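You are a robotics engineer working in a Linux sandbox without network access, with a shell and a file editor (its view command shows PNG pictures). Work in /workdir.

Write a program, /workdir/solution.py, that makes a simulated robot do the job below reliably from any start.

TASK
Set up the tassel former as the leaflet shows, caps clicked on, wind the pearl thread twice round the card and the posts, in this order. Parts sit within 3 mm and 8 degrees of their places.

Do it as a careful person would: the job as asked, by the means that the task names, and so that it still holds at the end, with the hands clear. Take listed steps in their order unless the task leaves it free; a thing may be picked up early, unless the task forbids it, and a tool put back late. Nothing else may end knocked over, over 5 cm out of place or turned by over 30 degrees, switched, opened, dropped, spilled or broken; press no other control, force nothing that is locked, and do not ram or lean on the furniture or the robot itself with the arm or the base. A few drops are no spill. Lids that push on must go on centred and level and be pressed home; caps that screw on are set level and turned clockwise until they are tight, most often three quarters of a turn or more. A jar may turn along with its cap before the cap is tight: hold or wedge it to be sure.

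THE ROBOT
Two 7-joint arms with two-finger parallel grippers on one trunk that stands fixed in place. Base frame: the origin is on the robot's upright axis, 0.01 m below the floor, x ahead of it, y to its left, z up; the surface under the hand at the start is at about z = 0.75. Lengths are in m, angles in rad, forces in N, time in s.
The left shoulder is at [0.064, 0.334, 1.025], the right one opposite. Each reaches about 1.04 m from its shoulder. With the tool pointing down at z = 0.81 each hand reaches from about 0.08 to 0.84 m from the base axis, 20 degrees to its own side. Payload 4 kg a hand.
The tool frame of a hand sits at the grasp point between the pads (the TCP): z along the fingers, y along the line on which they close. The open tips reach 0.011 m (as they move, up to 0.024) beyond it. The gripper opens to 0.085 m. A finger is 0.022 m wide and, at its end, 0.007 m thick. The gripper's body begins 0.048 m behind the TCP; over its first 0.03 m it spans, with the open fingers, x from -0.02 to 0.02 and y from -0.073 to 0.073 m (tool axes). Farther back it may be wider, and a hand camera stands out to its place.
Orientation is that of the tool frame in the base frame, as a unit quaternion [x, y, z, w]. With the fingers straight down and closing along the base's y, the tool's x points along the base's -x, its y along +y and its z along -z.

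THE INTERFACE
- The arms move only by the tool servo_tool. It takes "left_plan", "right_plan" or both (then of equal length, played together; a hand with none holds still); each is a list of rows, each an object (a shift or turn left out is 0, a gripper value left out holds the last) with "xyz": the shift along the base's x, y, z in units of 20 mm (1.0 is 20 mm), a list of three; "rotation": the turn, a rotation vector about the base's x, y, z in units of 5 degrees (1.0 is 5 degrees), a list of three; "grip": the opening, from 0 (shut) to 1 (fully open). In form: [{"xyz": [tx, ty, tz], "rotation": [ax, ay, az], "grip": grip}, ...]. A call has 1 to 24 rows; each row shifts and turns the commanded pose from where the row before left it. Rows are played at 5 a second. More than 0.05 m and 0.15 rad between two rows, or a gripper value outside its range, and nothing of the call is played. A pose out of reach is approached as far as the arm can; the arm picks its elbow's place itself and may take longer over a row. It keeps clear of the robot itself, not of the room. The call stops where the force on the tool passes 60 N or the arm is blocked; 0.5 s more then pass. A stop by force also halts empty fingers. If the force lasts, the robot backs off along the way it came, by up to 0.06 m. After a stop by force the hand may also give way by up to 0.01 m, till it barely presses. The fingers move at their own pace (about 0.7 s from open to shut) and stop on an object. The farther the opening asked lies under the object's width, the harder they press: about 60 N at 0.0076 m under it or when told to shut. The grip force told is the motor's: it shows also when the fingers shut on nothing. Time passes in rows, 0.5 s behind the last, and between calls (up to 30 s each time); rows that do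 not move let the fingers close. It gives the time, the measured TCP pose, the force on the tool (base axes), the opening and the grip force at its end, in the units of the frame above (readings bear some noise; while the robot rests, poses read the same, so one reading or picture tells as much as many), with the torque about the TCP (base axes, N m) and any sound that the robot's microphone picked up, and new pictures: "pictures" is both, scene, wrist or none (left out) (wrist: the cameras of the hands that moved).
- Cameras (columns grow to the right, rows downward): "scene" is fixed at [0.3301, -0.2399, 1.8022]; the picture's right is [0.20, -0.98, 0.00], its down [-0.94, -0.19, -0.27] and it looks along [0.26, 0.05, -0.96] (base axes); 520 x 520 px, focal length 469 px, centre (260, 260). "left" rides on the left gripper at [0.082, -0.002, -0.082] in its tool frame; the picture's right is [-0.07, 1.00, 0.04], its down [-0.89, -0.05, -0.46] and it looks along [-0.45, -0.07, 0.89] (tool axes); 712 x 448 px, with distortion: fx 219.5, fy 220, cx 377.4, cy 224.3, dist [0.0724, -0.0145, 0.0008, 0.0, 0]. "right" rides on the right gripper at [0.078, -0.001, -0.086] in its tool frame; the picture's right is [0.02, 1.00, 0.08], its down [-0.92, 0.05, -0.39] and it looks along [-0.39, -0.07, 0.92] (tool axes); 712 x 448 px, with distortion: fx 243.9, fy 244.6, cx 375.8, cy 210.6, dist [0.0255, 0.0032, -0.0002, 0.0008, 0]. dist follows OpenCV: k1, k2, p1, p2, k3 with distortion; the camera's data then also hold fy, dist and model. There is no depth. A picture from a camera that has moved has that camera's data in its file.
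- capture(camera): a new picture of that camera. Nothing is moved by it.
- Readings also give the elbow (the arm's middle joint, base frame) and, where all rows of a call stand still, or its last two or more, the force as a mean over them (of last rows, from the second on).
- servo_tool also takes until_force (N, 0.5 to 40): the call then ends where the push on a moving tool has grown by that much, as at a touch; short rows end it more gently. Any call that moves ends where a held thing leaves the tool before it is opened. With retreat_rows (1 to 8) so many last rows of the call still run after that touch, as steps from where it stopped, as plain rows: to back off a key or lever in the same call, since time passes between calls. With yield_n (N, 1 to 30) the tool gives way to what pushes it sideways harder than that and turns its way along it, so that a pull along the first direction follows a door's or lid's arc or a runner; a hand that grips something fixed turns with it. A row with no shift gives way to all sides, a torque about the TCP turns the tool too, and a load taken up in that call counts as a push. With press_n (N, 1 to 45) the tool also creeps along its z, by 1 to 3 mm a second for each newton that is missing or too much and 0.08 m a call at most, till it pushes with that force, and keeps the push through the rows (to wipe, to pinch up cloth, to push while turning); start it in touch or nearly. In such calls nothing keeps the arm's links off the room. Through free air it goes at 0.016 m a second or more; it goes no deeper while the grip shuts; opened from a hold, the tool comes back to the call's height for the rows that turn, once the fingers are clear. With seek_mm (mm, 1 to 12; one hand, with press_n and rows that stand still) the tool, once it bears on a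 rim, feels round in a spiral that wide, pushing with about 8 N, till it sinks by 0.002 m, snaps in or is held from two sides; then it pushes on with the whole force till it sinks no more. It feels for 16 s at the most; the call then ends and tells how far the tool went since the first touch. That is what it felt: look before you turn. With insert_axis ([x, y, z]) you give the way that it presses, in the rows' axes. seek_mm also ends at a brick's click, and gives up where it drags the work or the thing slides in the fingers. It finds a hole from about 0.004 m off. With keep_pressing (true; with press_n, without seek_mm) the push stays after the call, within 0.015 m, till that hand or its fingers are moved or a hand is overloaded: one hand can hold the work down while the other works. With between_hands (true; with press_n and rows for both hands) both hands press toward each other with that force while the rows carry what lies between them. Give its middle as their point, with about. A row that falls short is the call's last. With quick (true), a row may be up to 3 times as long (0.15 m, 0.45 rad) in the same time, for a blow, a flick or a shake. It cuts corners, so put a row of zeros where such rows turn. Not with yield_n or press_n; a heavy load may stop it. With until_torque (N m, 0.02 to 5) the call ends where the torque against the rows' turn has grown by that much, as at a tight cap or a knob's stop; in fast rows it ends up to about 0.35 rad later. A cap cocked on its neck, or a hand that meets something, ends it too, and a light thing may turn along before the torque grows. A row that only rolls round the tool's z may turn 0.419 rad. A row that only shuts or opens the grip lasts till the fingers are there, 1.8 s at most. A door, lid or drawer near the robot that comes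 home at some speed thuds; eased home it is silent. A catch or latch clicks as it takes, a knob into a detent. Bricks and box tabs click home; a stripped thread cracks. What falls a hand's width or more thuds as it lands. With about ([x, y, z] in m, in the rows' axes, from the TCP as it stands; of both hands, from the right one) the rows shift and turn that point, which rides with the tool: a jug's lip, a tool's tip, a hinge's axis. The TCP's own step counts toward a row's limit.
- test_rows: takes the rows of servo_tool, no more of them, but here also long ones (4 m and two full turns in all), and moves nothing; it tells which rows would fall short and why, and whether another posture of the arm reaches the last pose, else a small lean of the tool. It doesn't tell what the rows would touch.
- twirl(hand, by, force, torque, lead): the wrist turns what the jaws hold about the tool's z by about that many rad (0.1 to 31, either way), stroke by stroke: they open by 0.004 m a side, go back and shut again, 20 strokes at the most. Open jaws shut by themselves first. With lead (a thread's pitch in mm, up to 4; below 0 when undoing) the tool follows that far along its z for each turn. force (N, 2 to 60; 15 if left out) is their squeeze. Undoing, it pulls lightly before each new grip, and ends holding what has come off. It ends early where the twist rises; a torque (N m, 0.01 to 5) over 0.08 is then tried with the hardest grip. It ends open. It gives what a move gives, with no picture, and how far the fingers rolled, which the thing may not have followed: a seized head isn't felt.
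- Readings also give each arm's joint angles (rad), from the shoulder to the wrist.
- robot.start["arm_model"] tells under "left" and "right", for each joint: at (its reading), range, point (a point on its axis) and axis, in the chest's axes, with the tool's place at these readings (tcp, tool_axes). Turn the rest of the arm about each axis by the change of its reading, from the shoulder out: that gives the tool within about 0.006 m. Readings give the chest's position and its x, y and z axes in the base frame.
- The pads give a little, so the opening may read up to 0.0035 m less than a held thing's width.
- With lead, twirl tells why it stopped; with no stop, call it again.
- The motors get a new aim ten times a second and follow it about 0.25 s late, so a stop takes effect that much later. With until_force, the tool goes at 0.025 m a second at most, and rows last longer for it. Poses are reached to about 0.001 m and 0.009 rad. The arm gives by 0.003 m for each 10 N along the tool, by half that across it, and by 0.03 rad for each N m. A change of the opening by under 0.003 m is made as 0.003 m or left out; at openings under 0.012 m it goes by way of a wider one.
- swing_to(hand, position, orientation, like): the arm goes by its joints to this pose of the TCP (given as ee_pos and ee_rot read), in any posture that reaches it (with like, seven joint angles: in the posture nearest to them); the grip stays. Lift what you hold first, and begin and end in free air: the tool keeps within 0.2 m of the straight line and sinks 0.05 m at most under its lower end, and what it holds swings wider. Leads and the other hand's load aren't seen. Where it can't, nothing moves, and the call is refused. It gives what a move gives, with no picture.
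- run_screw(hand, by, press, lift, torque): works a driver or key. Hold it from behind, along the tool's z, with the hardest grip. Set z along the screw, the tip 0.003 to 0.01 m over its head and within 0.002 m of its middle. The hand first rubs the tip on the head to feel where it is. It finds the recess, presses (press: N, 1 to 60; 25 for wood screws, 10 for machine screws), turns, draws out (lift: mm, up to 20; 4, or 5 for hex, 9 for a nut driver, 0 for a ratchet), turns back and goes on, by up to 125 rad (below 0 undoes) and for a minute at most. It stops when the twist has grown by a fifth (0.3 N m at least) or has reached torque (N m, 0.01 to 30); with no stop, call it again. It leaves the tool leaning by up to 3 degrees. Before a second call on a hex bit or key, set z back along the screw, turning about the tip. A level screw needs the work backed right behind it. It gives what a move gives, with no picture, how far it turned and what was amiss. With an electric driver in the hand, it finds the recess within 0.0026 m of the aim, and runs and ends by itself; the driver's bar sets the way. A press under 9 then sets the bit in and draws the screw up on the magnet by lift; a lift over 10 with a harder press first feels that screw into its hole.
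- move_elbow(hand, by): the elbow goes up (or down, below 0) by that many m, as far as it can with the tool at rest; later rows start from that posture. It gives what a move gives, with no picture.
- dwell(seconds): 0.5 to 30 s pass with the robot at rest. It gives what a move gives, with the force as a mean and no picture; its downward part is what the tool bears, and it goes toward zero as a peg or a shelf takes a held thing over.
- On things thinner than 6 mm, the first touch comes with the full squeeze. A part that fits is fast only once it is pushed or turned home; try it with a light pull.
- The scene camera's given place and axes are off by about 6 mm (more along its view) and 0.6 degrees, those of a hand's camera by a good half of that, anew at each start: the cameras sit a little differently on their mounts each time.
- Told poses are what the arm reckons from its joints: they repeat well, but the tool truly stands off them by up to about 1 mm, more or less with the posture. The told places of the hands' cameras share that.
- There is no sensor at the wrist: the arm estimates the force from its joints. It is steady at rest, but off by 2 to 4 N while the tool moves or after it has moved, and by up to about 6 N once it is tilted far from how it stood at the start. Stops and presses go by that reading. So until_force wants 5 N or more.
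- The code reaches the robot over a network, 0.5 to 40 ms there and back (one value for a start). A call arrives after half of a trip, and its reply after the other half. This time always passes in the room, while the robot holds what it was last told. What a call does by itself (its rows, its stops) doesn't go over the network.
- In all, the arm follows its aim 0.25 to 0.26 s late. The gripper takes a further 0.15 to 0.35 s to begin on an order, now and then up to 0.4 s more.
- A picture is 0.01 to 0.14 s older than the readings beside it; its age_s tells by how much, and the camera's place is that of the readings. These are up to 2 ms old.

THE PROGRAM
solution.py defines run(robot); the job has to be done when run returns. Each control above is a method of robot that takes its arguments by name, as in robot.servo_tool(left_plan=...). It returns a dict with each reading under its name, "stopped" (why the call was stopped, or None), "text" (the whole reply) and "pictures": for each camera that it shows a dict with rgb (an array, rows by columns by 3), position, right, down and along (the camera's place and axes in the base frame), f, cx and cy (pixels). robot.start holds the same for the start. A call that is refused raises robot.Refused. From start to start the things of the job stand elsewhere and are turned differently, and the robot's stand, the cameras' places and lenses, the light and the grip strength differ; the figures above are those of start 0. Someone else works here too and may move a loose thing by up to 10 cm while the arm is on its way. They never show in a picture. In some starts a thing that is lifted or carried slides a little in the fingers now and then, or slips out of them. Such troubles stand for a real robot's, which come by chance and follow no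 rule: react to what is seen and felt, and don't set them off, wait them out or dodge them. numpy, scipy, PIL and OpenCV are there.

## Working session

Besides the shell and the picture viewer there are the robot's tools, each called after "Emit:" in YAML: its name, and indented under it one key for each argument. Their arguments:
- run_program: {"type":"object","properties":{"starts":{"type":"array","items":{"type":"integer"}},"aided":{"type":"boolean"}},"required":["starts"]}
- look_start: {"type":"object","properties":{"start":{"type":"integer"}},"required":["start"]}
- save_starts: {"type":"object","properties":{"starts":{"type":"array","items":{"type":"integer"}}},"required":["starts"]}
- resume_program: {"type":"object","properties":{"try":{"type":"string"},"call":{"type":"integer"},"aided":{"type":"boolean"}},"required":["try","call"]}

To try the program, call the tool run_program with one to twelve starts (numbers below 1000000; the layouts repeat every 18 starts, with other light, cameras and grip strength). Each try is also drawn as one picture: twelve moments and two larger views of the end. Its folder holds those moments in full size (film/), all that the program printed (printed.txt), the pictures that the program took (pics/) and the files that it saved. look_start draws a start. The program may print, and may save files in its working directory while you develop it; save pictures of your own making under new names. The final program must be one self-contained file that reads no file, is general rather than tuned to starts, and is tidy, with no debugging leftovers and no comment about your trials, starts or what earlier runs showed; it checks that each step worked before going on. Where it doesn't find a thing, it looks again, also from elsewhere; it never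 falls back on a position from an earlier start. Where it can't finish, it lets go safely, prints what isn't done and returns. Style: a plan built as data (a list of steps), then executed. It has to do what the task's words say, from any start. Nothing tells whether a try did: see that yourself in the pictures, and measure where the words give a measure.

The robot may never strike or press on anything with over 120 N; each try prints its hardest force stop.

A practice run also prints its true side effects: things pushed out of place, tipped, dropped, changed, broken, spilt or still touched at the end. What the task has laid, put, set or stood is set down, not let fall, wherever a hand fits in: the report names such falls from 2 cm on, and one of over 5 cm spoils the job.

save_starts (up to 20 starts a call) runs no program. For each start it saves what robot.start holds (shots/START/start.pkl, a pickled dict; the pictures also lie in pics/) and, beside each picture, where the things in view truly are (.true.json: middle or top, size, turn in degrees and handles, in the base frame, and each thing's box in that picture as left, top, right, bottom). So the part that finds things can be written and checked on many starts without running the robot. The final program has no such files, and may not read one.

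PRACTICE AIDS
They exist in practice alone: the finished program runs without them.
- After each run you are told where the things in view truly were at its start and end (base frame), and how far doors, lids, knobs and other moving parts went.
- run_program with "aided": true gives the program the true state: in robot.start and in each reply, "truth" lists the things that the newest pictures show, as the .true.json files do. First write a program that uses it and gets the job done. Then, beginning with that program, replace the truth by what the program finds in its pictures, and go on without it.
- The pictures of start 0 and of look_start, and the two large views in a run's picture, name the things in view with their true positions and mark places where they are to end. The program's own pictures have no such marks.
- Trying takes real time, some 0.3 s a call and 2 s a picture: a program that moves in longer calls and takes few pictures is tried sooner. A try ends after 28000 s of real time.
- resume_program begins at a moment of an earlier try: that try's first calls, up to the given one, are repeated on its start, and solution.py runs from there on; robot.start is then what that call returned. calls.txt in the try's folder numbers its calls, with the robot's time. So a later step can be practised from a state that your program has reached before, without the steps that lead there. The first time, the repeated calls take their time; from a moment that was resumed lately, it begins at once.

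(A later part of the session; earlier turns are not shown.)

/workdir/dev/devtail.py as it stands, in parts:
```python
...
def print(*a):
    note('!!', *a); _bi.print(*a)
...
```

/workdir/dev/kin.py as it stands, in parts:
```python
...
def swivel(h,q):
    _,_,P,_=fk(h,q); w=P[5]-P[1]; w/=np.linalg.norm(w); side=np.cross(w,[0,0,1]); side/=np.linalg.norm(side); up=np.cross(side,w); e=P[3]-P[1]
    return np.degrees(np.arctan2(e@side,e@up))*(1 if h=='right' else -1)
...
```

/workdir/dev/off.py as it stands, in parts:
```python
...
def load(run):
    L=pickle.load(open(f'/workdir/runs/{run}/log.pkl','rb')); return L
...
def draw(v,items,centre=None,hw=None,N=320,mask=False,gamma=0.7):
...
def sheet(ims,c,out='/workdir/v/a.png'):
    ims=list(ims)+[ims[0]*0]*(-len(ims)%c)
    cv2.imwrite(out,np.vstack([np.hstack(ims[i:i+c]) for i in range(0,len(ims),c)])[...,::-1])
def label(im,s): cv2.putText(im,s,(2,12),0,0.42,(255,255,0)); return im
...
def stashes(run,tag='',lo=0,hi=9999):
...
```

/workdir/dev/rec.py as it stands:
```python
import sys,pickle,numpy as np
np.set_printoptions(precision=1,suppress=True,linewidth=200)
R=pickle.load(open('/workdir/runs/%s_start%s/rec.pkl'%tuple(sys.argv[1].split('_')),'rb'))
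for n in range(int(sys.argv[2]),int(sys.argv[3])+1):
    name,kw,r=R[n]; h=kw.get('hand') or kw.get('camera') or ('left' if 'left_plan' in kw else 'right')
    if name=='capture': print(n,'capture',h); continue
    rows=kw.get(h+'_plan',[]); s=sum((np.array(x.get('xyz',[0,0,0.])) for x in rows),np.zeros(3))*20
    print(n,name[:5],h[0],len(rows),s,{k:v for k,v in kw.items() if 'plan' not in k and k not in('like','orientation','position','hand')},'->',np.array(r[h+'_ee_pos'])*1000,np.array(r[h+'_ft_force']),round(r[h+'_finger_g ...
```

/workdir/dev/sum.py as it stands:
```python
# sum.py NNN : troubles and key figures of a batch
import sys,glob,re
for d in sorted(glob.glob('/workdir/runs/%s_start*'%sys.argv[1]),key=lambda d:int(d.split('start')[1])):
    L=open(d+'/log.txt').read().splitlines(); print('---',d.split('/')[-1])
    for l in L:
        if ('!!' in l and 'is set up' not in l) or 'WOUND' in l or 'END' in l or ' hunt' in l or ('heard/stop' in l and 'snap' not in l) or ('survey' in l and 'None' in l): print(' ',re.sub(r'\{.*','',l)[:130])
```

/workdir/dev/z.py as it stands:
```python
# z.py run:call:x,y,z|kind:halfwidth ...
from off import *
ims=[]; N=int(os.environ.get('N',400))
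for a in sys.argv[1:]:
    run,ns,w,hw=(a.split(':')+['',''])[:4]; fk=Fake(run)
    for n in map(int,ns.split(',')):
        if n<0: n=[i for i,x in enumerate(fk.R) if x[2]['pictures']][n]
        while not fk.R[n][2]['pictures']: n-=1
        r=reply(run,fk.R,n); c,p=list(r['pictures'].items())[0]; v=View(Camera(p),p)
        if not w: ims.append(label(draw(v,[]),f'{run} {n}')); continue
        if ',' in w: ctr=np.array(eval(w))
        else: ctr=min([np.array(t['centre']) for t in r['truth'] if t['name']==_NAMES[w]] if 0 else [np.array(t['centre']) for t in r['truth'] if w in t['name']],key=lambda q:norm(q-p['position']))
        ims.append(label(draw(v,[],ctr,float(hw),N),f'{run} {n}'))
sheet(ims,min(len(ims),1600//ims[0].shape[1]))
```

Emit:
run_program:
  starts: [0,1,3,4,5,6,7,14]
  aided: true

```text
start 0: the program ran to its end; ended at 818 s after 368 calls; force stops 0; side effects: none; picture: runs/012_start0/film.png
truly, at the start (base frame, m): grooved post middle [0.647, -0.35, 0.815], turned 81.0 degrees; post collar middle [0.522, -0.25, 0.764], turned 148.0 degrees; grooved post middle [0.676, -0.425, 0.815], turned 94.0 degrees; post collar middle [0.496, -0.068, 0.764], turned -169.0 degrees; laminate former card middle [0.606, -0.401, 0.796], turned -86.0 degrees; red post cap middle [0.508, -0.388, 0.767], turned 145.0 degrees; red post cap middle [0.648, -0.517, 0.758], turned 19.0 degrees; pearl thread middle [0.758, 0.2, 0.753]; card top [0.619, -0.221, 0.831], turned 92.0 degrees; winding stand middle [0.62, -0.249, 0.776], turned -88.0 degrees; maroon winding board middle [0.598, -0.245, 0.763], turned -86.0 degrees; yellow thumb nut middle [0.728, -0.395, 1.406], turned 87.0 degrees
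truly, at the end (base frame, m): grooved post middle [0.622, -0.276, 0.83], turned 92.0 degrees; post collar middle [0.622, -0.276, 0.798], turned 91.0 degrees; grooved post middle [0.62, -0.222, 0.83], turned 92.0 degrees; post collar middle [0.62, -0.222, 0.798], turned 92.0 degrees; laminate former card middle [0.621, -0.249, 0.84], turned -88.0 degrees; red post cap middle [0.62, -0.222, 0.887], turned -154.0 degrees; red post cap middle [0.622, -0.275, 0.887], turned 69.0 degrees; pearl thread middle [0.667, -0.139, 0.783]; card top [0.62, -0.221, 0.831], turned 92.0 degrees; teal end bead middle [0.555, -0.349, 0.766], turned -36.0 degrees; winding stand middle [0.621, -0.249, 0.776], turned -88.0 degrees; maroon winding board middle [0.599, -0.245, 0.763], turned -86.0 degrees; pink kurti middle [0.605, -0.777, 0.781], its own corners (two of the hem, then the upper outer ends) [[0.605, -0.697, 0.751], [0.609, -0.77, 0.751], [0.504, -0.82, 0.751], [0.685, -0.726, 0.751]], the middle of its top edge [0.578, -0.859, 0.755], 20% lying open; former leaflet middle [0.853, -0.283, 0.882], turned -93.0 degrees
left post in its socket: the post slipped out of the fingers
cap clicked on the right post: the cap slipped out of the fingers
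thread wound twice round: the right arm did not get where it should
The former is set up and the thread is wound twice round it.

start 1: the program ran to its end; ended at 642 s after 281 calls; force stops 0; side effects: none; picture: runs/012_start1/film.png
truly, at the start (base frame, m): grooved post middle [0.658, -0.304, 0.817], turned 89.0 degrees; post collar middle [0.469, -0.103, 0.762], turned -141.0 degrees; grooved post middle [0.657, -0.365, 0.817], turned 89.0 degrees; post collar middle [0.498, -0.017, 0.765], turned -135.0 degrees; laminate former card middle [0.588, -0.334, 0.797], turned -91.0 degrees; red post cap middle [0.494, -0.185, 0.768], turned 175.0 degrees; red post cap middle [0.689, -0.389, 0.768], turned 150.0 degrees; pearl thread middle [0.681, 0.241, 0.754]; card top [0.62, -0.15, 0.834], turned 75.0 degrees; pink kurti middle [0.606, -0.708, 0.782], its own corners (two of the hem, then the upper outer ends) [[0.602, -0.628, 0.751], [0.61, -0.701, 0.751], [0.507, -0.756, 0.751], [0.683, -0.654, 0.751]], the middle of its top edge [0.582, -0.791, 0.755], 20% lying open; winding stand middle [0.613, -0.177, 0.776], turned -105.0 degrees; maroon winding board middle [0.593, -0.174, 0.763], turned -91.0 degrees; teal end bead middle [0.597, 0.329, 0.759], turned 97.0 degrees; reel holder middle [0.812, 0.184, 0.773], turned -83.0 degrees; twister crank middle [0.713, -0.199, 1.417], turned -91.0 degrees
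truly, at the end (base frame, m): grooved post middle [0.605, -0.203, 0.832], turned 75.0 degrees; post collar middle [0.621, -0.15, 0.799], turned 75.0 degrees; grooved post middle [0.62, -0.15, 0.832], turned 75.0 degrees; post collar middle [0.605, -0.204, 0.799], turned -105.0 degrees; laminate former card middle [0.613, -0.176, 0.843], turned -106.0 degrees; red post cap middle [0.604, -0.203, 0.891], turned -173.0 degrees; red post cap middle [0.62, -0.15, 0.89], turned -114.0 degrees; pearl thread middle [0.642, -0.06, 0.785]; card top [0.62, -0.149, 0.834], turned 75.0 degrees; teal end bead middle [0.509, -0.237, 0.768], turned -161.0 degrees; pink kurti middle [0.606, -0.708, 0.782], its own corners (two of the hem, then the upper outer ends) [[0.602, -0.628, 0.751], [0.61, -0.701, 0.751], [0.507, -0.756, 0.751], [0.683, -0.654, 0.751]], the middle of its top edge [0.582, -0.791, 0.755], 20% lying open; winding stand middle [0.613, -0.177, 0.776], turned -105.0 degrees; maroon winding board middle [0.594, -0.174, 0.763], turned -91.0 degrees; reel holder middle [0.812, 0.184, 0.773], turned -83.0 degrees
The former is set up and the thread is wound twice round it.

start 3: the program ran to its end; ended at 595 s after 301 calls; force stops 0; side effects: none; picture: runs/012_start3/film.png
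truly, at the start (base frame, m): grooved post middle [0.669, -0.257, 0.801], turned 85.0 degrees; post collar middle [0.499, 0.167, 0.739], turned 23.0 degrees; grooved post middle [0.684, -0.296, 0.801], turned 92.0 degrees; post collar middle [0.515, -0.059, 0.749], turned 172.0 degrees; laminate former card middle [0.613, -0.268, 0.781], turned -88.0 degrees; red post cap middle [0.629, -0.348, 0.742], turned -136.0 degrees; red post cap middle [0.538, -0.332, 0.751], turned 15.0 degrees; pearl thread middle [0.703, 0.317, 0.737]; card top [0.613, -0.091, 0.817], turned 94.0 degrees; winding stand middle [0.615, -0.119, 0.76], turned -86.0 degrees; maroon winding board middle [0.609, -0.108, 0.747], turned -88.0 degrees; teal end bead middle [0.62, 0.386, 0.743], turned 115.0 degrees; reel holder middle [0.812, 0.24, 0.756], turned -92.0 degrees; pink kurti middle [0.65, -0.64, 0.765], its own corners (two of the hem, then the upper outer ends) [[0.642, -0.561, 0.735], [0.653, -0.632, 0.735], [0.554, -0.693, 0.734], [0.725, -0.582, 0.734]], the middle of its top edge [0.631, -0.724, 0.738], 20% lying open
truly, at the end (base frame, m): grooved post middle [0.617, -0.147, 0.816], turned 94.0 degrees; post collar middle [0.617, -0.147, 0.783], turned -86.0 degrees; grooved post middle [0.613, -0.091, 0.816], turned 94.0 degrees; post collar middle [0.613, -0.09, 0.783], turned 94.0 degrees; laminate former card middle [0.612, -0.278, 0.778], turned -88.0 degrees; red post cap middle [0.629, -0.348, 0.742], turned -136.0 degrees; red post cap middle [0.538, -0.332, 0.751], turned 15.0 degrees; pearl thread middle [0.703, 0.317, 0.737]; card top [0.613, -0.091, 0.817], turned 94.0 degrees; teal end bead middle [0.62, 0.386, 0.743], turned 115.0 degrees; pink kurti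 middle [0.65, -0.64, 0.765], its own corners (two of the hem, then the upper outer ends) [[0.642, -0.561, 0.735], [0.653, -0.632, 0.735], [0.554, -0.693, 0.734], [0.725, -0.582, 0.734]], the middle of its top edge [0.631, -0.724, 0.738], 20% lying open; reel holder middle [0.812, 0.24, 0.756], turned -92.0 degrees; winding stand middle [0.615, -0.119, 0.76], turned -86.0 degrees
card in the grooves: the card does not go into its place
card in the grooves: the right arm has no posture for its way
card in the grooves: the card is not where it was
card in the grooves: no loose card is to be seen
Not done: card in the grooves; cap clicked on the right post; cap clicked on the left post; thread wound twice round

start 4: the program ran to its end; ended at 486 s after 223 calls; force stops 0; side effects: none; picture: runs/012_start4/film.png
truly, at the start (base frame, m): grooved post middle [0.78, -0.223, 0.81], turned 94.0 degrees; post collar middle [0.668, 0.103, 0.756], turned 102.0 degrees; grooved post middle [0.763, -0.299, 0.81], turned 77.0 degrees; post collar middle [0.619, -0.188, 0.756], turned -172.0 degrees; laminate former card middle [0.711, -0.261, 0.79], turned -86.0 degrees; red post cap middle [0.568, -0.143, 0.749], turned -53.0 degrees; red post cap middle [0.638, -0.115, 0.759], turned -67.0 degrees; pearl thread middle [0.779, 0.268, 0.744]; card top [0.707, -0.051, 0.827], turned 108.0 degrees; teal end bead middle [0.671, 0.353, 0.75], turned 85.0 degrees; maroon winding board middle [0.701, -0.096, 0.754], turned -86.0 degrees; winding stand middle [0.716, -0.079, 0.768], turned -72.0 degrees
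truly, at the end (base frame, m): grooved post middle [0.725, -0.107, 0.825], turned 108.0 degrees; post collar middle [0.725, -0.106, 0.792], turned 108.0 degrees; grooved post middle [0.707, -0.051, 0.825], turned 108.0 degrees; post collar middle [0.707, -0.051, 0.792], turned 108.0 degrees; laminate former card middle [0.516, -0.236, 0.741], turned -140.0 degrees; red post cap middle [0.568, -0.143, 0.749], turned -53.0 degrees; red post cap middle [0.638, -0.115, 0.759], turned -67.0 degrees; pearl thread middle [0.779, 0.268, 0.744]; card top [0.707, -0.051, 0.827], turned 108.0 degrees; teal end bead middle [0.671, 0.353, 0.75], turned 85.0 degrees; pink kurti middle [0.761, -0.626, 0.772], its own corners (two of the hem, then the upper outer ends) [[0.751, -0.548, 0.742], [0.765, -0.619, 0.742], [0.667, -0.683, 0.741], [0.834, -0.566, 0.741]], the middle of its top edge [0.745, -0.712, 0.745], 20% lying open
card in the grooves: the right arm has no posture for its way
card in the grooves: the fingers cannot get at the card
card in the grooves: the fingers cannot get at the card
card in the grooves: the fingers cannot get at the card
Not done: card in the grooves; cap clicked on the right post; cap clicked on the left post; thread wound twice round

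start 5: the program ran to its end; ended at 253 s after 107 calls; force stops 0; side effects: none; picture: runs/012_start5/film.png
truly, at the start (base frame, m): grooved post middle [0.721, -0.301, 0.814], turned 102.0 degrees; post collar middle [0.572, 0.047, 0.759], turned 112.0 degrees; grooved post middle [0.685, -0.402, 0.814], turned 84.0 degrees; post collar middle [0.586, -0.015, 0.761], turned -67.0 degrees; laminate former card middle [0.642, -0.354, 0.794], turned -97.0 degrees; red post cap middle [0.528, -0.463, 0.754], turned 84.0 degrees; red post cap middle [0.546, -0.073, 0.754], turned 60.0 degrees; pearl thread middle [0.913, 0.178, 0.748]; card top [0.688, -0.172, 0.831], turned 73.0 degrees; winding stand middle [0.679, -0.2, 0.772], turned -107.0 degrees; maroon winding board middle [0.665, -0.191, 0.759], turned -97.0 degrees
truly, at the end (base frame, m): grooved post middle [0.671, -0.228, 0.83], turned 73.0 degrees; post collar middle [0.572, 0.047, 0.759], turned 112.0 degrees; grooved post middle [0.763, -0.327, 0.762], turned 155.0 degrees; post collar middle [0.586, -0.015, 0.761], turned -67.0 degrees; laminate former card middle [0.643, -0.354, 0.794], turned -97.0 degrees; red post cap middle [0.528, -0.463, 0.754], turned 84.0 degrees; red post cap middle [0.546, -0.073, 0.754], turned 60.0 degrees; pearl thread middle [0.913, 0.178, 0.748]; card top [0.688, -0.172, 0.831], turned 73.0 degrees; pink kurti middle [0.622, -0.722, 0.777], its own corners (two of the hem, then the upper outer ends) [[0.627, -0.643, 0.746], [0.627, -0.716, 0.746], [0.519, -0.76, 0.746], [0.705, -0.677, 0.746]], the middle of its top edge [0.59, -0.803, 0.75], 20% lying open; winding stand middle [0.679, -0.2, 0.772], turned -107.0 degrees; maroon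 winding board middle [0.665, -0.19, 0.759], turned -97.0 degrees; teal end bead middle [0.833, 0.348, 0.754], turned 64.0 degrees
left post in its socket: the post slipped out of the fingers
left post in its socket: the fingers cannot get at the post
left post in its socket: the fingers cannot get at the post
left post in its socket: the fingers cannot get at the post
Not done: left post in its socket; collar on the right post; collar on the left post; card in the grooves; cap clicked on the right post; cap clicked on the left post; thread wound twice round

start 6: the program ran to its end; ended at 889 s after 426 calls; force stops 0; side effects: none; picture: runs/012_start6/film.png
truly, at the start (base frame, m): grooved post middle [0.704, -0.286, 0.806], turned 74.0 degrees; post collar middle [0.678, 0.093, 0.751], turned 139.0 degrees; grooved post middle [0.727, -0.344, 0.806], turned 89.0 degrees; post collar middle [0.53, -0.288, 0.75], turned -67.0 degrees; laminate former card middle [0.658, -0.312, 0.787], turned -91.0 degrees; red post cap middle [0.595, -0.183, 0.757], turned 62.0 degrees; red post cap middle [0.686, -0.405, 0.748], turned 171.0 degrees; pearl thread middle [0.726, 0.164, 0.743]; card top [0.688, -0.124, 0.823], turned 88.0 degrees; teal end bead middle [0.634, 0.253, 0.749], turned 129.0 degrees; maroon winding board middle [0.665, -0.151, 0.752], turned -91.0 degrees; winding stand middle [0.687, -0.152, 0.766], turned -92.0 degrees
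truly, at the end (base frame, m): grooved post middle [0.686, -0.18, 0.822], turned 88.0 degrees; post collar middle [0.685, -0.181, 0.789], turned 87.0 degrees; grooved post middle [0.688, -0.124, 0.822], turned 88.0 degrees; post collar middle [0.688, -0.124, 0.789], turned -92.0 degrees; laminate former card middle [0.687, -0.152, 0.833], turned -91.0 degrees; red post cap middle [0.686, -0.18, 0.88], turned 65.0 degrees; red post cap middle [0.688, -0.124, 0.88], turned 180.0 degrees; pearl thread middle [0.731, -0.046, 0.77]; card top [0.688, -0.124, 0.823], turned 88.0 degrees; teal end bead middle [0.626, -0.238, 0.757], turned -148.0 degrees; pink kurti middle [0.671, -0.685, 0.771], its own corners (two of the hem, then the upper outer ends) [[0.668, -0.605, 0.741], [0.675, -0.678, 0.74], [0.571, -0.732, 0.74], [0.749, -0.632, 0.74]], the middle of its top edge [0.646, -0.768, 0.744], 20% lying open; maroon winding board middle [0.665, -0.151, 0.752], turned -91.0 degrees; winding stand middle [0.687, -0.152, 0.766], turned -92.0 degrees
thread wound twice round: the right arm has no posture for its way
Not done: thread wound twice round

start 7: the program ran to its end; ended at 803 s after 380 calls; force stops 0; side effects: none; picture: runs/012_start7/film.png
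truly, at the start (base frame, m): grooved post middle [0.729, -0.201, 0.811], turned 89.0 degrees; post collar middle [0.571, -0.165, 0.761], turned -65.0 degrees; grooved post middle [0.735, -0.234, 0.811], turned 100.0 degrees; post collar middle [0.58, 0.187, 0.751], turned -98.0 degrees; laminate former card middle [0.661, -0.231, 0.792], turned -91.0 degrees; red post cap middle [0.728, -0.391, 0.754], turned -98.0 degrees; red post cap middle [0.643, -0.355, 0.754], turned -3.0 degrees; pearl thread middle [0.779, 0.29, 0.749]; card top [0.666, -0.064, 0.828], turned 95.0 degrees; teal end bead middle [0.601, 0.337, 0.755], turned 128.0 degrees; maroon winding board middle [0.666, -0.074, 0.759], turned -91.0 degrees; winding stand middle [0.669, -0.092, 0.772], turned -85.0 degrees
truly, at the end (base frame, m): grooved post middle [0.667, -0.064, 0.826], turned 95.0 degrees; post collar middle [0.671, -0.119, 0.794], turned -85.0 degrees; grooved post middle [0.671, -0.119, 0.826], turned 95.0 degrees; post collar middle [0.667, -0.063, 0.794], turned -85.0 degrees; laminate former card middle [0.669, -0.092, 0.837], turned -85.0 degrees; red post cap middle [0.671, -0.119, 0.884], turned -48.0 degrees; red post cap middle [0.667, -0.064, 0.884], turned 60.0 degrees; pearl thread middle [0.729, 0.01, 0.777]; card top [0.667, -0.064, 0.828], turned 95.0 degrees; pink kurti middle [0.727, -0.63, 0.777], its own corners (two of the hem, then the upper outer ends) [[0.717, -0.552, 0.747], [0.73, -0.623, 0.747], [0.632, -0.686, 0.747], [0.8, -0.571, 0.747]], the middle of its top edge [0.71, -0.716, 0.751], 20% lying open; teal end bead middle [0.638, -0.183, 0.763], turned 156.0 degrees
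collar on the right post: the collar slipped out of the fingers
thread wound twice round: there is no free way for the right hand
thread wound twice round: there is no free way for the right hand
Not done: thread wound twice round

start 14: the program ran to its end; ended at 775 s after 340 calls; force stops 0; side effects: none; picture: runs/012_start14/film.png
truly, at the start (base frame, m): grooved post middle [0.681, -0.345, 0.809], turned 92.0 degrees; post collar middle [0.565, -0.015, 0.758], turned -175.0 degrees; grooved post middle [0.694, -0.412, 0.809], turned 84.0 degrees; post collar middle [0.581, 0.072, 0.748], turned -63.0 degrees; laminate former card middle [0.628, -0.374, 0.79], turned -96.0 degrees; red post cap middle [0.531, -0.463, 0.751], turned 135.0 degrees; red post cap middle [0.508, -0.152, 0.751], turned 146.0 degrees; pearl thread middle [0.786, 0.216, 0.748]; card top [0.668, -0.176, 0.826], turned 90.0 degrees; teal end bead middle [0.629, 0.146, 0.751], turned -175.0 degrees; maroon winding board middle [0.649, -0.216, 0.756], turned -96.0 degrees; pink kurti middle [0.61, -0.749, 0.774], its own corners (two of the hem, then the upper outer ends) [[0.614, -0.669, 0.744], [0.614, -0.742, 0.744], [0.507, -0.787, 0.744], [0.692, -0.702, 0.744]], the middle of its top edge [0.578, -0.829, 0.747], 20% lying open; winding stand middle [0.668, -0.204, 0.769], turned -90.0 degrees
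truly, at the end (base frame, m): grooved post middle [0.669, -0.232, 0.824], turned 90.0 degrees; post collar middle [0.668, -0.232, 0.792], turned 89.0 degrees; grooved post middle [0.668, -0.177, 0.824], turned 90.0 degrees; post collar middle [0.669, -0.176, 0.792], turned -90.0 degrees; laminate former card middle [0.669, -0.205, 0.835], turned -88.0 degrees; red post cap middle [0.671, -0.232, 0.882], turned 170.0 degrees; red post cap middle [0.668, -0.177, 0.882], turned -176.0 degrees; pearl thread middle [0.738, -0.09, 0.777]; card top [0.668, -0.176, 0.826], turned 90.0 degrees; teal end bead middle [0.624, -0.279, 0.76], turned -70.0 degrees; pink kurti middle [0.61, -0.749, 0.774], its own corners (two of the hem, then the upper outer ends) [[0.614, -0.669, 0.744], [0.614, -0.742, 0.744], [0.507, -0.787, 0.744], [0.692, -0.702, 0.744]], the middle of its top edge [0.578, -0.829, 0.747], 20% lying open; maroon winding board middle [0.649, -0.216, 0.756], turned -96.0 degrees; winding stand middle [0.668, -0.204, 0.769], turned -90.0 degrees
cap clicked on the right post: the right arm has no posture for its way
The former is set up and the thread is wound twice round it.
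```

```bash
cd /workdir/dev; python3 sum.py 012; grep -A70 "== card" ../runs/012_start3/log.txt | grep -vE "register" | cut -c1-135 | head -50
```

```text
--- 012_start0
  #69    heard/stop None stopped in row 9 (right hand): the held thing left the tool;
  #69 !! left post in its socket: the post slipped out of the fingers
  #81 hunt post [0.81 0.83 0.19 0.15 -0.01 -0.06] <0.0 -0.1 -1.5 y4 t0/0>
  #231    heard/stop None stopped in row 4 (right hand): the held thing left the tool;
  #231 !! cap clicked on the right post: the cap slipped out of the fingers
  #274 hunt cap [0.99 0.97 0.86 0.98 0.87 0.82] <0.8 0.6 -1.4 y-0 t4/0>
  #310 !! thread wound twice round: the right arm did not get where it should
  #367  WOUND -845.8 2 
  #368 END clock 817.5 cpu 92.6 wall 1123.0
--- 012_start1
  #280  WOUND -855.3 2 
  #281 END clock 642.1 cpu 83.6 wall 929.3
--- 012_start3
  #205 !! card in the grooves: the card does not go into its place
  #243 !! card in the grooves: the right arm has no posture for its way
  #259 !! card in the grooves: the card is not where it was
  #270 hunt card [0.27 0.08 0.11 0.13 0.06 0.04] None
  #285 hunt card [0.33 0.32 0.29 0.28 0.20 0.14] None
  #294 hunt card [0.25 0.19 0.15 0.23 0.15 0.14] None
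  #294 !! card in the grooves: no loose card is to be seen
  #301 !! Not done: card in the grooves; cap clicked on the right post; cap clicked on the left post; thread wound twice round
  #301 END clock 595.2 cpu 78.0 wall 742.5
--- 012_start4
  #173 !! card in the grooves: the right arm has no posture for its way
  #195 !! card in the grooves: the fingers cannot get at the card
  #206 !! card in the grooves: the fingers cannot get at the card
  #217 !! card in the grooves: the fingers cannot get at the card
  #223 !! Not done: card in the grooves; cap clicked on the right post; cap clicked on the left post; thread wound twice round
  #223 END clock 485.9 cpu 71.0 wall 584.0
--- 012_start5
  #68    heard/stop None stopped in row 8 (right hand): the held thing left the tool;
  #68 !! left post in its socket: the post slipped out of the fingers
  #78 hunt post [0.52 0.33 0.28 0.27 0.27 0.12] <0.6 -0.4 -1.8 y-0 t89/90>
  #82 !! left post in its socket: the fingers cannot get at the post
  #92 !! left post in its socket: the fingers cannot get at the post
  #101 !! left post in its socket: the fingers cannot get at the post
  #107 !! Not done: left post in its socket; collar on the right post; collar on the left post; card in the grooves; cap clicked on 
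  #107 END clock 253.3 cpu 60.6 wall 355.6
--- 012_start6
  #325 !! thread wound twice round: the right arm has no posture for its way
  #361  WOUND -834.9 1 
  #392  WOUND -834.7 1 
  #424  WOUND -842.8 1 
  #426 !! Not done: thread wound twice round
  #426 END clock 889.1 cpu 77.5 wall 1337.6
--- 012_start7
  #102    heard/stop thud stopped in row 13 (right hand): the held thing left the tool
  #102 !! collar on the right post: the collar slipped out of the fingers
  #145 hunt collar [1.00 0.80 0.49 0.48 0.47 0.30] <-0.4 4.2 4.5 y1 t4/0>
  #289 !! thread wound twice round: there is no free way for the right hand
  #294 !! thread wound twice round: there is no free way for the right hand
  #348  WOUND -845.8 1 
  #379  WOUND -833.8 1 
  #380 !! Not done: thread wound twice round
  #380 END clock 802.6 cpu 103.5 wall 1174.8
--- 012_start14
  #166 !! cap clicked on the right post: the right arm has no posture for its way
  #339  WOUND -840.1 2 
  #340 END clock 775.4 cpu 90.3 wall 1010.0
#135 == card in the grooves
#141 inspect card [0.71] <-0.3 -0.1 -0.5 y0 t2/3>
#141  plan True right 0.90 [92.0 25.0 2.4] 25.0 15.9 0
#143  over <-0.4 0.1 -0.5 y1 t2/3> [0.20]
#145  gap 2.0 1.91 [0.10 0.37 0.38]
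#149 watch [-0.06 0.17 0.25] [-49.9 50.1 -0.03] 0.81
#150  held [-1.05 0.28 -0.14] [-0.14 -0.83 0.09] <0.1 -0.7 -1.2 y-0 t1/0> [0.23 0.00]
#153  held [-0.95 -0.02 0.06] [0.00 -0.05 -0.21] <0.1 -1.3 -1.4 y-0 t0/1> [0.13 0.00]
#155  lower [0 0] 6 left 75.6 entry 76.4 [0.14 0.50] [-0.30 1.00 2.0]
#159  held [-1.26 0.08 -0.74] [0.19 -2.0 0.02] <-0.0 -2.9 -1.6 y0 t2/1> [0.18 0.00]
#161  lower [0 0] 6 left 82.3 entry 76.4 [0.60 -0.32] [1.50 2.0 0.60]
#164  lower [0 1.10] 6 left 82.4 entry 76.4 [0.19 -0.01] [-0.10 1.60 1.00]
#167  lower [0 -1.10] 6 left 82.5 entry 76.4 [0.32 0.48] [-0.20 1.20 0.40]
#170  lower [1.30 0] 6 left 81.8 entry 76.4 [0.11 0.28] [0.00 0.80 -1.10]
#173  lower [-1.30 0] 6 left 82.5 entry 76.4 [0.50 0.18] [1.10 1.40 2.4]
#177  held [0.15 -0.20 -0.98] [-0.15 -0.50 -0.07] <0.1 -3.0 -0.5 y0 t1/3> [0.25 0.00]
#179  lower [0 0] 6 left 83.3 entry 76.4 [-0.38 0.76] [1.00 1.30 1.80]
#182  lower [0 1.10] 6 left 83.2 entry 76.4 [0.40 0.26] [0.20 0.00 0.40]
#185  lower [0 -1.10] 6 left 82.4 entry 76.4 [0.54 0.05] [0.40 0.90 0.20]
#188  lower [1.30 0] 6 left 76.0 entry 76.4 [0.62 0.96] [-1.30 2.5 -0.10]
#191  lower [-1.30 0] 6 left 76.2 entry 76.4 [0.12 0.55] [1.20 1.50 0.70]
#194  lower [1.10 1.30] 6 left 76.5 entry 76.4 [0.32 -0.52] [2.0 2.5 0.90]
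#197  lower [-1.10 -1.30] 6 left 76.0 entry 76.4 [0.02 0.34] [0.50 1.00 0.50]
#200  lower [1.10 -1.30] 6 left 75.8 entry 76.4 [0.32 0.27] [-0.20 1.00 0.80]
#203  lower [-1.10 1.30] 6 left 76.2 entry 76.4 [1.11 -0.26] [0.80 -0.30 -0.50]
#205 !! card in the grooves: the card does not go into its place
#208  lower [0 0] 6 left 15.9 entry 18.0 [-0.15 -0.61] [1.20 0.50 1.00]
#211  lower [0 1.10] 6 left 15.9 entry 18.0 [-0.17 -0.21] [-1.00 1.60 -0.90]
#214  lower [0 -1.10] 6 left 15.7 entry 18.0 [0.57 -0.51] [-0.10 0.60 0.70]
#217  lower [1.30 0] 6 left 17.7 entry 18.0 [0.05 -0.21] [-0.40 0.50 1.20]
#220  lower [-1.30 0] 6 left 18.5 entry 18.0 [-0.35 -0.81] [-0.80 2.6 0.30]
#223  lower [1.10 1.30] 6 left 15.9 entry 18.0 [-0.75 -0.69] [-1.70 0.90 1.00]
#226  lower [-1.10 -1.30] 6 left 16.0 entry 18.0 [0.95 -0.83] [-1.60 1.30 1.00]
#229  lower [1.10 -1.30] 6 left 17.6 entry 18.0 [0.25 0.10] [-0.80 0.40 -0.20]
#232  lower [-1.10 1.30] 6 left 16.1 entry 18.0 [0.55 0.28] [-1.40 0.20 1.50]
#243  SEATED card <3.6 158.5 61.1 y2 t2/68> [0.16 -0.25 12.7] [-0.05]
#243 !! card in the grooves: the right arm has no posture for its way
#251  SEATED card <3.6 158.3 61.5 y2 t1/68> [0.14 -0.59 13.1] [-0.05]
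#259 inspect card [0.18] <-4.1 1.9 1.8 y5 t2/68>
#259  search [0.17 0.17 0.08 0.09 -0.00] None
#259 !! card in the grooves: the card is not where it was
#264  SEATED card <3.7 157.6 60.7 y3 t1/68> [0.16 -1.22 12.3] [-0.02]
#270 hunt card [0.27 0.08 0.11 0.13 0.06 0.04] None
#285 hunt card [0.33 0.32 0.29 0.28 0.20 0.14] None
#294 hunt card [0.25 0.19 0.15 0.23 0.15 0.14] None
#294 !! card in the grooves: no loose card is to be seen
#300  SEATED card <3.2 161.5 60.0 y3 t1/68> [-0.14 2.5 11.6] [-0.02]
#301 !! Not done: card in the grooves; cap clicked on the right post; cap clicked on the left post; thread wound twice round
#301 END clock 595.2 cpu 78.0 wall 742.5
```

```bash
cd /workdir/dev && cat > w.py <<'E'
# w.py run... : last wound views
from off import *
ims=[]; N=int(os.environ.get('N',260))
for run in sys.argv[1:]:
    S=[(job.bench.stand,V) for s,job,V,part in stashes(run,'wound')]
    for st,V in S[-1:]: ims+=[label(draw(v,[],st[:3,3]+0.055*Z,0.085,N),run) for v in V[:int(os.environ.get('K',2))]]
sheet(ims,min(len(ims),1600//N))
E
python3 w.py 012_0 012_1 012_14 012_6 012_7; cp ../v/a.png ../v/b.png; python3 z.py 012_3:149,150
```

```text
(no output)
```

View /workdir/v/b.png

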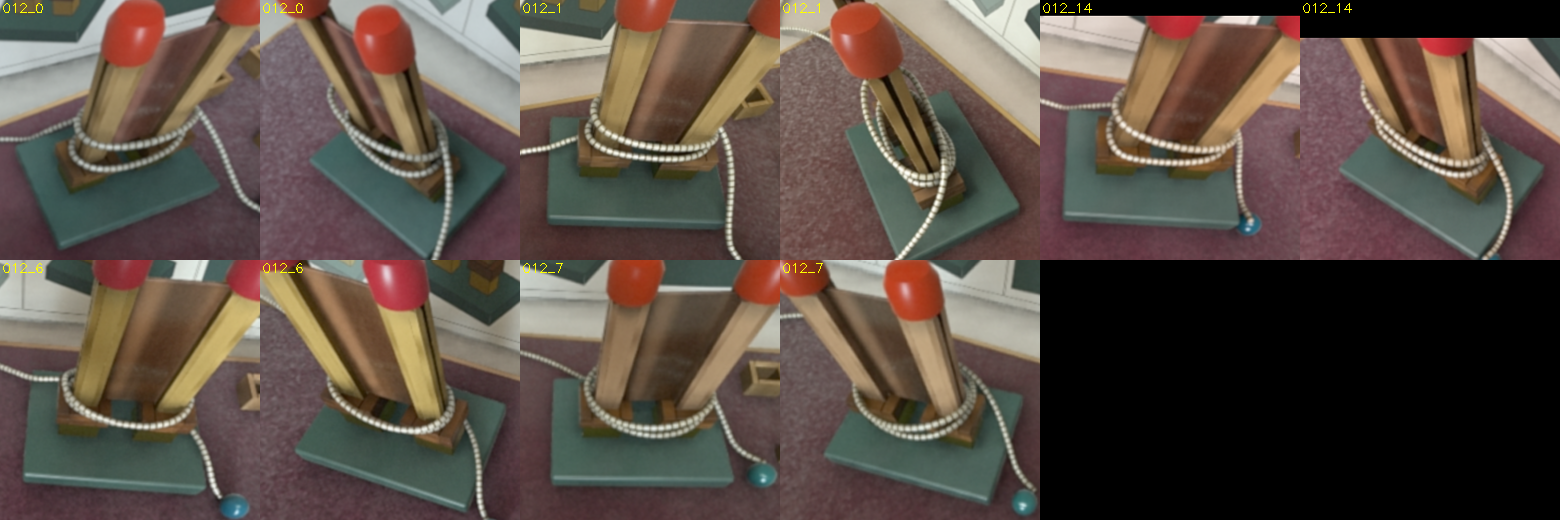

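View /workdir/v/a.png

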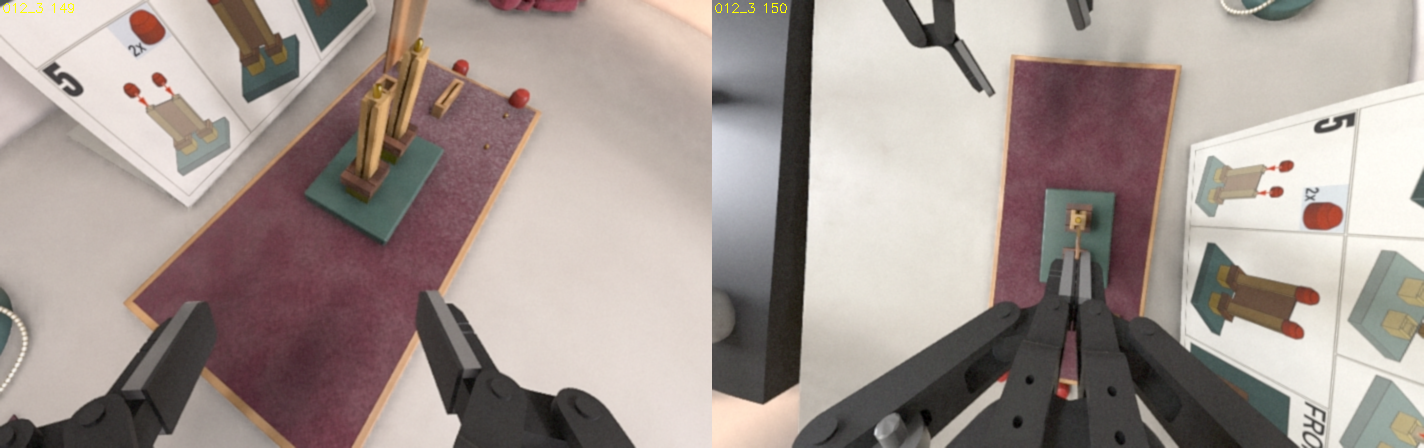

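```bash
cd /workdir/dev && sed -i "s/str(r\['stopped'\])\[:50\]/str(r['stopped'])[8:18]+str(r['stopped'])[30:55]/" rec.py; python3 rec.py 012_4 166 174 j; grep -E "plan" ../runs/012_start4/log.txt | tail -1; echo; python3 rec.py 012_6 319 326 j; grep -E "^#(29|3[012])[0-9] " ../runs/012_start6/log.txt | cut -c1-100; echo; python3 rec.py 012_14 160 167 j; grep -E "^#(16)[0-9] " ../runs/012_start14/log.txt | cut -c1-100; echo; python3 rec.py 012_0 305 311 j;  grep -E "^#(29|30|31)[0-9] " ../runs/012_start0/log.txt | cut -c1-100; echo;  python3 rec.py 012_7 286 290 j; grep -E "^#(28|29)[0-9] " ../runs/012_start7/log.txt | cut -c1-100; python3 rec.py 012_3 240 244 j
```

```text
166 move_ r 0 [0. 0. 0.] {'by': 0.044985754044798876} -> [ 538.7 -269.4  826.9] [ 0.6 -0.4 -3.2] 12.1 0.1    [ 0.8  1.   1.4  2.   1.7 -1.3 -1.2]
167 servo r 6 [ 0.  0. 60.] {} -> [ 538.1 -269.8  886.2] [ 1.1 -0.7 -3.3] 12.1 0.0    [ 0.8  0.9  1.5  2.   1.8 -1.3 -1.3]
168 move_ r 0 [0. 0. 0.] {'by': -0.07296836613119995} -> [ 538.2 -270.1  885.9] [ 0.7 -1.7 -2.2] 12.1 0.1    [ 0.8  1.1  1.7  2.   1.7 -1.6 -1.3]
169 servo r 14 [-45.  129.9 -49.1] {} -> [ 493.1 -139.9  837.4] [ 0.9 -0.1 -2.7] 85.1 0.0    [ 1.5  1.5  1.8  2.1  1.7 -1.2 -3. ]
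170 capture right
171 move_ r 0 [0. 0. 0.] {'by': 0.20375596334679447} -> [ 493.  -139.9  837.4] [ 0.6 -0.1 -4.5] 85.1 0.1   ['right hand out of reach, approached as far as the arm can'] [ 1.5  1.1  1.4  2.1  1.9 -0.7 -3.1]
172 servo r 20 [  28.3 -254.3   -0.3] {} -> [ 521.  -394.   836.9] [ 0.9 -0.6 -0.3] 85.1 0.0    [ 0.1  0.7  0.7  2.1  1.7 -0.9 -0.8]
173 capture right
174 servo r 4 [ 0.  0. 50.] {} -> [ 520.8 -393.3  887.1] [ 0.6 -1.9 -3.6] 85.1 0.1    [ 0.1  0.5  0.8  2.1  1.9 -0.9 -1. ]
#155  plan False right 0.50 [94.3 20.0 2.3] 19.8 16.0 0

319 capture right
320 move_ r 0 [0. 0. 0.] {'by': -0.07198744489714759} -> [ 548.  -341.7  810.3] [-1.7 -0.2 -2.4] 85.1 0.0    [ 0.7  1.1  1.4  2.2  1.3 -1.3 -1.4]
321 servo r 20 [-32.9 218.9   2.4] {} -> [ 515.1 -122.7  812.3] [-2.4 -0.2 -0.6] 85.1 0.0    [ 1.5  1.3  1.6  2.1  1.5 -1.  -2.5]
322 capture right
323 move_ r 0 [0. 0. 0.] {'by': 0.09813122529550178} -> [ 515.  -122.5  812.5] [-0.7 -1.7 -0.2] 85.1 0.0    [ 1.4  1.1  1.4  2.1  1.5 -0.7 -2.4]
324 servo r 20 [  41.2 -227.3   -0.5] {} -> [ 556.  -350.6  811.7] [-1.8  1.8 -3.2] 85.1 0.0    [ 0.3  0.8  0.8  2.1  1.5 -0.9 -1. ]
325 capture right
326 servo r 4 [ 0.  0. 50.] {} -> [ 556.  -349.8  862.2] [-1.  -0.9 -1.8] 85.1 0.2    [ 0.4  0.6  0.9  2.1  1.7 -0.8 -1.2]
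#292  wind -383.0 17.6 [-0.30 1.20 -3.5] <-0.0 0.3 -1.2 y-1 t0/0> <-0.0 -0.3 -1.2 y0 t90/2>
#295  wind -459.9 17.6 [-2.7 -0.60 -2.1] <-0.0 0.3 -1.2 y-1 t0/0> <0.2 -0.5 -1.6 y0 t90/2>
#298  wind -569.4 17.6 [-2.3 -1.20 -0.60] <-0.0 0.3 -1.2 y-1 t0/0> <0.4 -0.3 -1.0 y0 t90/2>
#301  wind -655.2 17.6 [0.30 0.30 -2.9] <-0.0 0.3 -1.2 y-1 t0/0> <0.3 -0.4 -2.0 y0 t91/3>
#304  wind -739.5 17.6 [0.00 1.10 -1.60] <-0.0 0.3 -1.2 y-1 t0/0> <0.4 0.3 -1.6 y0 t90/2>
#307  wind -801.7 17.6 [-1.40 0.70 -0.90] <-0.0 0.3 -1.2 y-1 t0/0> <0.9 -0.2 -1.4 y0 t90/2>
#307  lay 1.58 [-0.06 -0.09 0.01] [-2.5 25.0 0.00]
#319 inspect bead [-0.21] <17.1 -1.6 -3.4 y0 t89/67>
#319  search [1.14 1.09 -0.16] <-0.2 0.4 -0.4 y-0 t91/67>
#325 inspect bead [1.12] <-0.1 0.4 -0.3 y-0 t90/67>
#325 !! thread wound twice round: the right arm has no posture for its way

160 servo r 18 [-121.    81.4  -73.8] {} -> [ 548.6 -128.3  858.5] [-2.6  0.1  0.9] 84.8 0.1    [ 1.3  0.7  0.9  2.2  0.1 -0.2 -0.9]
161 capture right
162 move_ r 0 [0. 0. 0.] {'by': -0.14583886229712317} -> [ 548.2 -128.5  858.1] [-0.5 -0.3  0.9] 84.8 0.1    [ 1.5  1.1  1.4  2.2  1.2 -0.6 -2.2]
163 servo r 14 [  32.8 -183.6   -0.1] {} -> [ 580.6 -312.6  857.1] [ 0.7 -0.6 -0.3] 84.8 0.1    [ 0.6  1.1  1.4  2.2  1.2 -1.5 -1. ]
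164 capture right
165 servo r 2 [ 0.   0.  29.7] {} -> [ 580.1 -312.2  887.6] [-0.5 -1.2  0.2] 84.8 0.1    [ 0.6  1.   1.4  2.2  1.3 -1.5 -1. ]
166 servo r 1 [ 0.   0.  14.9] {} -> [ 581.5 -312.4  902.4] [ 0.6 -0.1  0.5] 84.8 0.0    [ 0.6  1.   1.4  2.2  1.3 -1.5 -1. ]
167 servo r 2 [ 0.   0.  77.6] {} -> [ 581.3 -312.4  980. ] [-2.6 -1.1 -3. ] 84.8 0.1    [ 0.7  0.8  1.6  2.1  1.5 -1.4 -1.2]
#164  register <0.6 -0.0 -0.9 y-0 t0/0> [0.77 0.74]
#164  SEATED card <-0.4 -0.9 0.1 y-0 t0/0> [-0.03 -0.86 0.79] [0.47]
#164 == cap clicked on the right post
#166 !! cap clicked on the right post: the right arm has no posture for its way

305 capture left
306 servo l 18 [  -0.7 -186.8   -0.1] {} -> [661.8 233.7 816.2] [ 1.7  2.6 -0.3] 85.1 0.1    [-0.4  1.1 -1.1  1.8  1.7  0.9 -1.5]
307 capture left
308 servo l 16 [-191.8  106.3  173.8] {} -> [469.6 339.9 989.6] [0.6 1.4 0. ] 85.1 0.1    [-1.1  0.7 -1.8  2.   1.1  1.1 -1. ]
309 servo r 24 [206.5 586.4  82.9] {} -> [ 677.1  126.2 1073.1] [-2.1  0.8 -3.1] 30.8 0.1    [ 0.4  0.8 -1.   1.3  1.6  1.  -1.4]
310 servo r 21 [  68.8  195.5 -261.1] {} -> [745.2 322.4 948.7] [-0.9  0.1 -5. ] 30.8 0.1   ['right hand out of reach, approached as far as the arm can'] [ 0.8  1.3 -0.8  0.6  1.9  0.8 -1.4]
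311 servo r 24 [-183.5 -521.6  124.1] {} -> [ 561.2 -199.2 1073.4] [ 0.6 -0.1 -1.9] 84.7 0.0    [-0.7  0.5 -1.5  1.8  1.   0.9 -1. ]
#290  register <0.3 0.6 -1.9 y0 t0/0> [0.47 0.67]
#290  held [-1.02 -0.05 1.12] [0.08 0.44 -0.03] <0.1 -0.5 -3.2 y-0 t1/3> [0.83 0.52]
#292  lower [0 0] 6 left 0.89 entry 8.3 [0.43 0.24] [0.00 -0.70 1.90]
#294    heard/stop snap stopped in row 11 (right hand): the force on the tool change
#294  click snap [1.20 0.30 -1.70] [-0.30 -2.3 2.1] stopped in row 11 (right hand): the force on the
#302  register <0.2 0.4 -1.9 y0 t0/0> [0.73 0.71]
#302  SEATED cap <0.3 -0.2 -2.9 y0 t0/0> [0.10 -0.21 0.07] [1.09]
#302 == thread wound twice round
#307 inspect bead [1.10] <0.2 0.4 -0.8 y-0 t89/0>
#307  plan True right 3.6 [18.7 65.0 0.00] 65.0 30.7 0
#310 !! thread wound twice round: the right arm did not get where it should
#316 inspect bead [1.10] <0.1 0.3 -1.0 y-0 t88/0>
#316  plan True right 2.6 [28.1 55.0 0.00] 55.0 30.7 0

286 capture left
287 servo l 20 [   7.4 -230.     0.8] {} -> [535.1 221.4 812.3] [ 1.8 -0.5  1. ] 84.7 0.0    [-0.3  1.  -1.1  2.1  1.8  1.2 -2.1]
288 capture left
289 servo l 12 [-65.1 118.6 177.7] {} -> [469.8 339.8 990.5] [ 0.8 -0.1 -0.9] 85.3 0.0    [-1.1  0.8 -1.8  2.   1.1  1.2 -1.1]
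290 servo l 12 [  60.4  107.7 -178.7] {} -> [530.  447.6 812. ] [ 1.1 -0.4 -1. ] 85.3 0.1    [-1.2  1.3 -1.4  2.1  1.7  0.9 -0.8]
#283  register <1.0 0.3 -0.6 y-0 t0/0> [0.70 0.65]
#283  SEATED cap <1.9 0.6 -1.2 y0 t1/0> [0.21 -0.51 0.26] [1.16]
#283 == thread wound twice round
#288 inspect bead [0.78] <-1.5 0.4 1.3 y-0 t88/0>
#288  plan True right 1.02 [26.5 35.0 0.00] 35.0 30.8 0
#289 !! thread wound twice round: there is no free way for the right hand
#293 inspect bead [0.78] <-1.6 1.2 1.7 y-0 t91/0>
#293  plan True right 1.68 [19.9 35.0 0.00] 35.0 30.8 0
#294 !! thread wound twice round: there is no free way for the right hand
#299 inspect bead [0.78] <-1.4 1.0 1.5 y0 t91/0>
#299  plan True right 1.95 [89.3 35.0 0.00] 35.0 30.8 0
240 capture right
241 move_ r 0 [0. 0. 0.] {'by': -0.11350854814967093} -> [502.2 -40.2 853.3] [-0.9  3.4 -2.4] 85.1 0.1   ['right hand out of reach, approached as far as the arm can'] [ 1.7  1.   1.2  2.1 -1.1  0.2 -0.1]
242 servo r 14 [  51.4 -204.5    0.2] {} -> [ 553.3 -245.7  853.4] [0.5 1.8 0.1] 85.1 0.1    [ 0.4  0.7  0.7  2.3  1.2 -1.  -0.6]
243 capture right
244 servo r 4 [ 0.  0. 50.] {} -> [ 553.  -245.5  904.5] [-2.1  4.4 -2.9] 85.1 0.0    [ 0.4  0.5  0.7  2.3  1.4 -0.9 -0.8]
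```

```bash
cd /workdir/dev && cat > flip.py <<'E'
import sys,pickle,glob,numpy as np,kin
from scipy.spatial.transform import Rotation
np.set_printoptions(precision=2,suppress=True,linewidth=200)
for d in sorted(glob.glob('/workdir/runs/%s_start*'%sys.argv[1])):
    R=pickle.load(open(d+'/rec.pkl','rb'))
    for h in('right','left'):
        bad=[n for n,x in enumerate(R) if n>2 and (x[2][h+'_joint angles'][5]<0.2 or x[2][h+'_joint angles'][2]>-0.1)]
        for b in [b for b in bad if b-1 not in bad][:2]:
            print(d[-12:],h)
            ns=[n for n in range(b+1) if R[n][0]!='capture' and (h+'_plan' in R[n][1] or R[n][1].get('hand')==h)][-4:]
            for n in ns:
                name,kw,r=R[n]; q=np.array(r[h+'_joint angles']); e=Rotation.from_matrix(Rotation.from_quat(r[h+'_ee_rot']).as_matrix()*[1,-1,-1]).as_euler('ZXY',degrees=True)
                print('  ',n,name[:5],len(kw.get(h+'_plan',[])),round(kw.get('by',0),3),np.array(r[h+'_ee_pos']),e[[0,2]].round(),q,round(kin.swivel(h,q)),r[h+'_elbow'][2])
E
python3 flip.py 012; python3 flip.py 011
```

```text
Traceback (most recent call last):
  File "/workdir/dev/flip.py", line 7, in <module>
    bad=[n for n,x in enumerate(R) if n>2 and (x[2][h+'_joint angles'][5]<0.2 or x[2][h+'_joint angles'][2]>-0.1)]
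                                               ~~~~^^^^^^^^^^^^^^^^^^^
KeyError: 'right_joint angles'
Traceback (most recent call last):
  File "/workdir/dev/flip.py", line 7, in <module>
    bad=[n for n,x in enumerate(R) if n>2 and (x[2][h+'_joint angles'][5]<0.2 or x[2][h+'_joint angles'][2]>-0.1)]
                                               ~~~~^^^^^^^^^^^^^^^^^^^
KeyError: 'right_joint angles'
```

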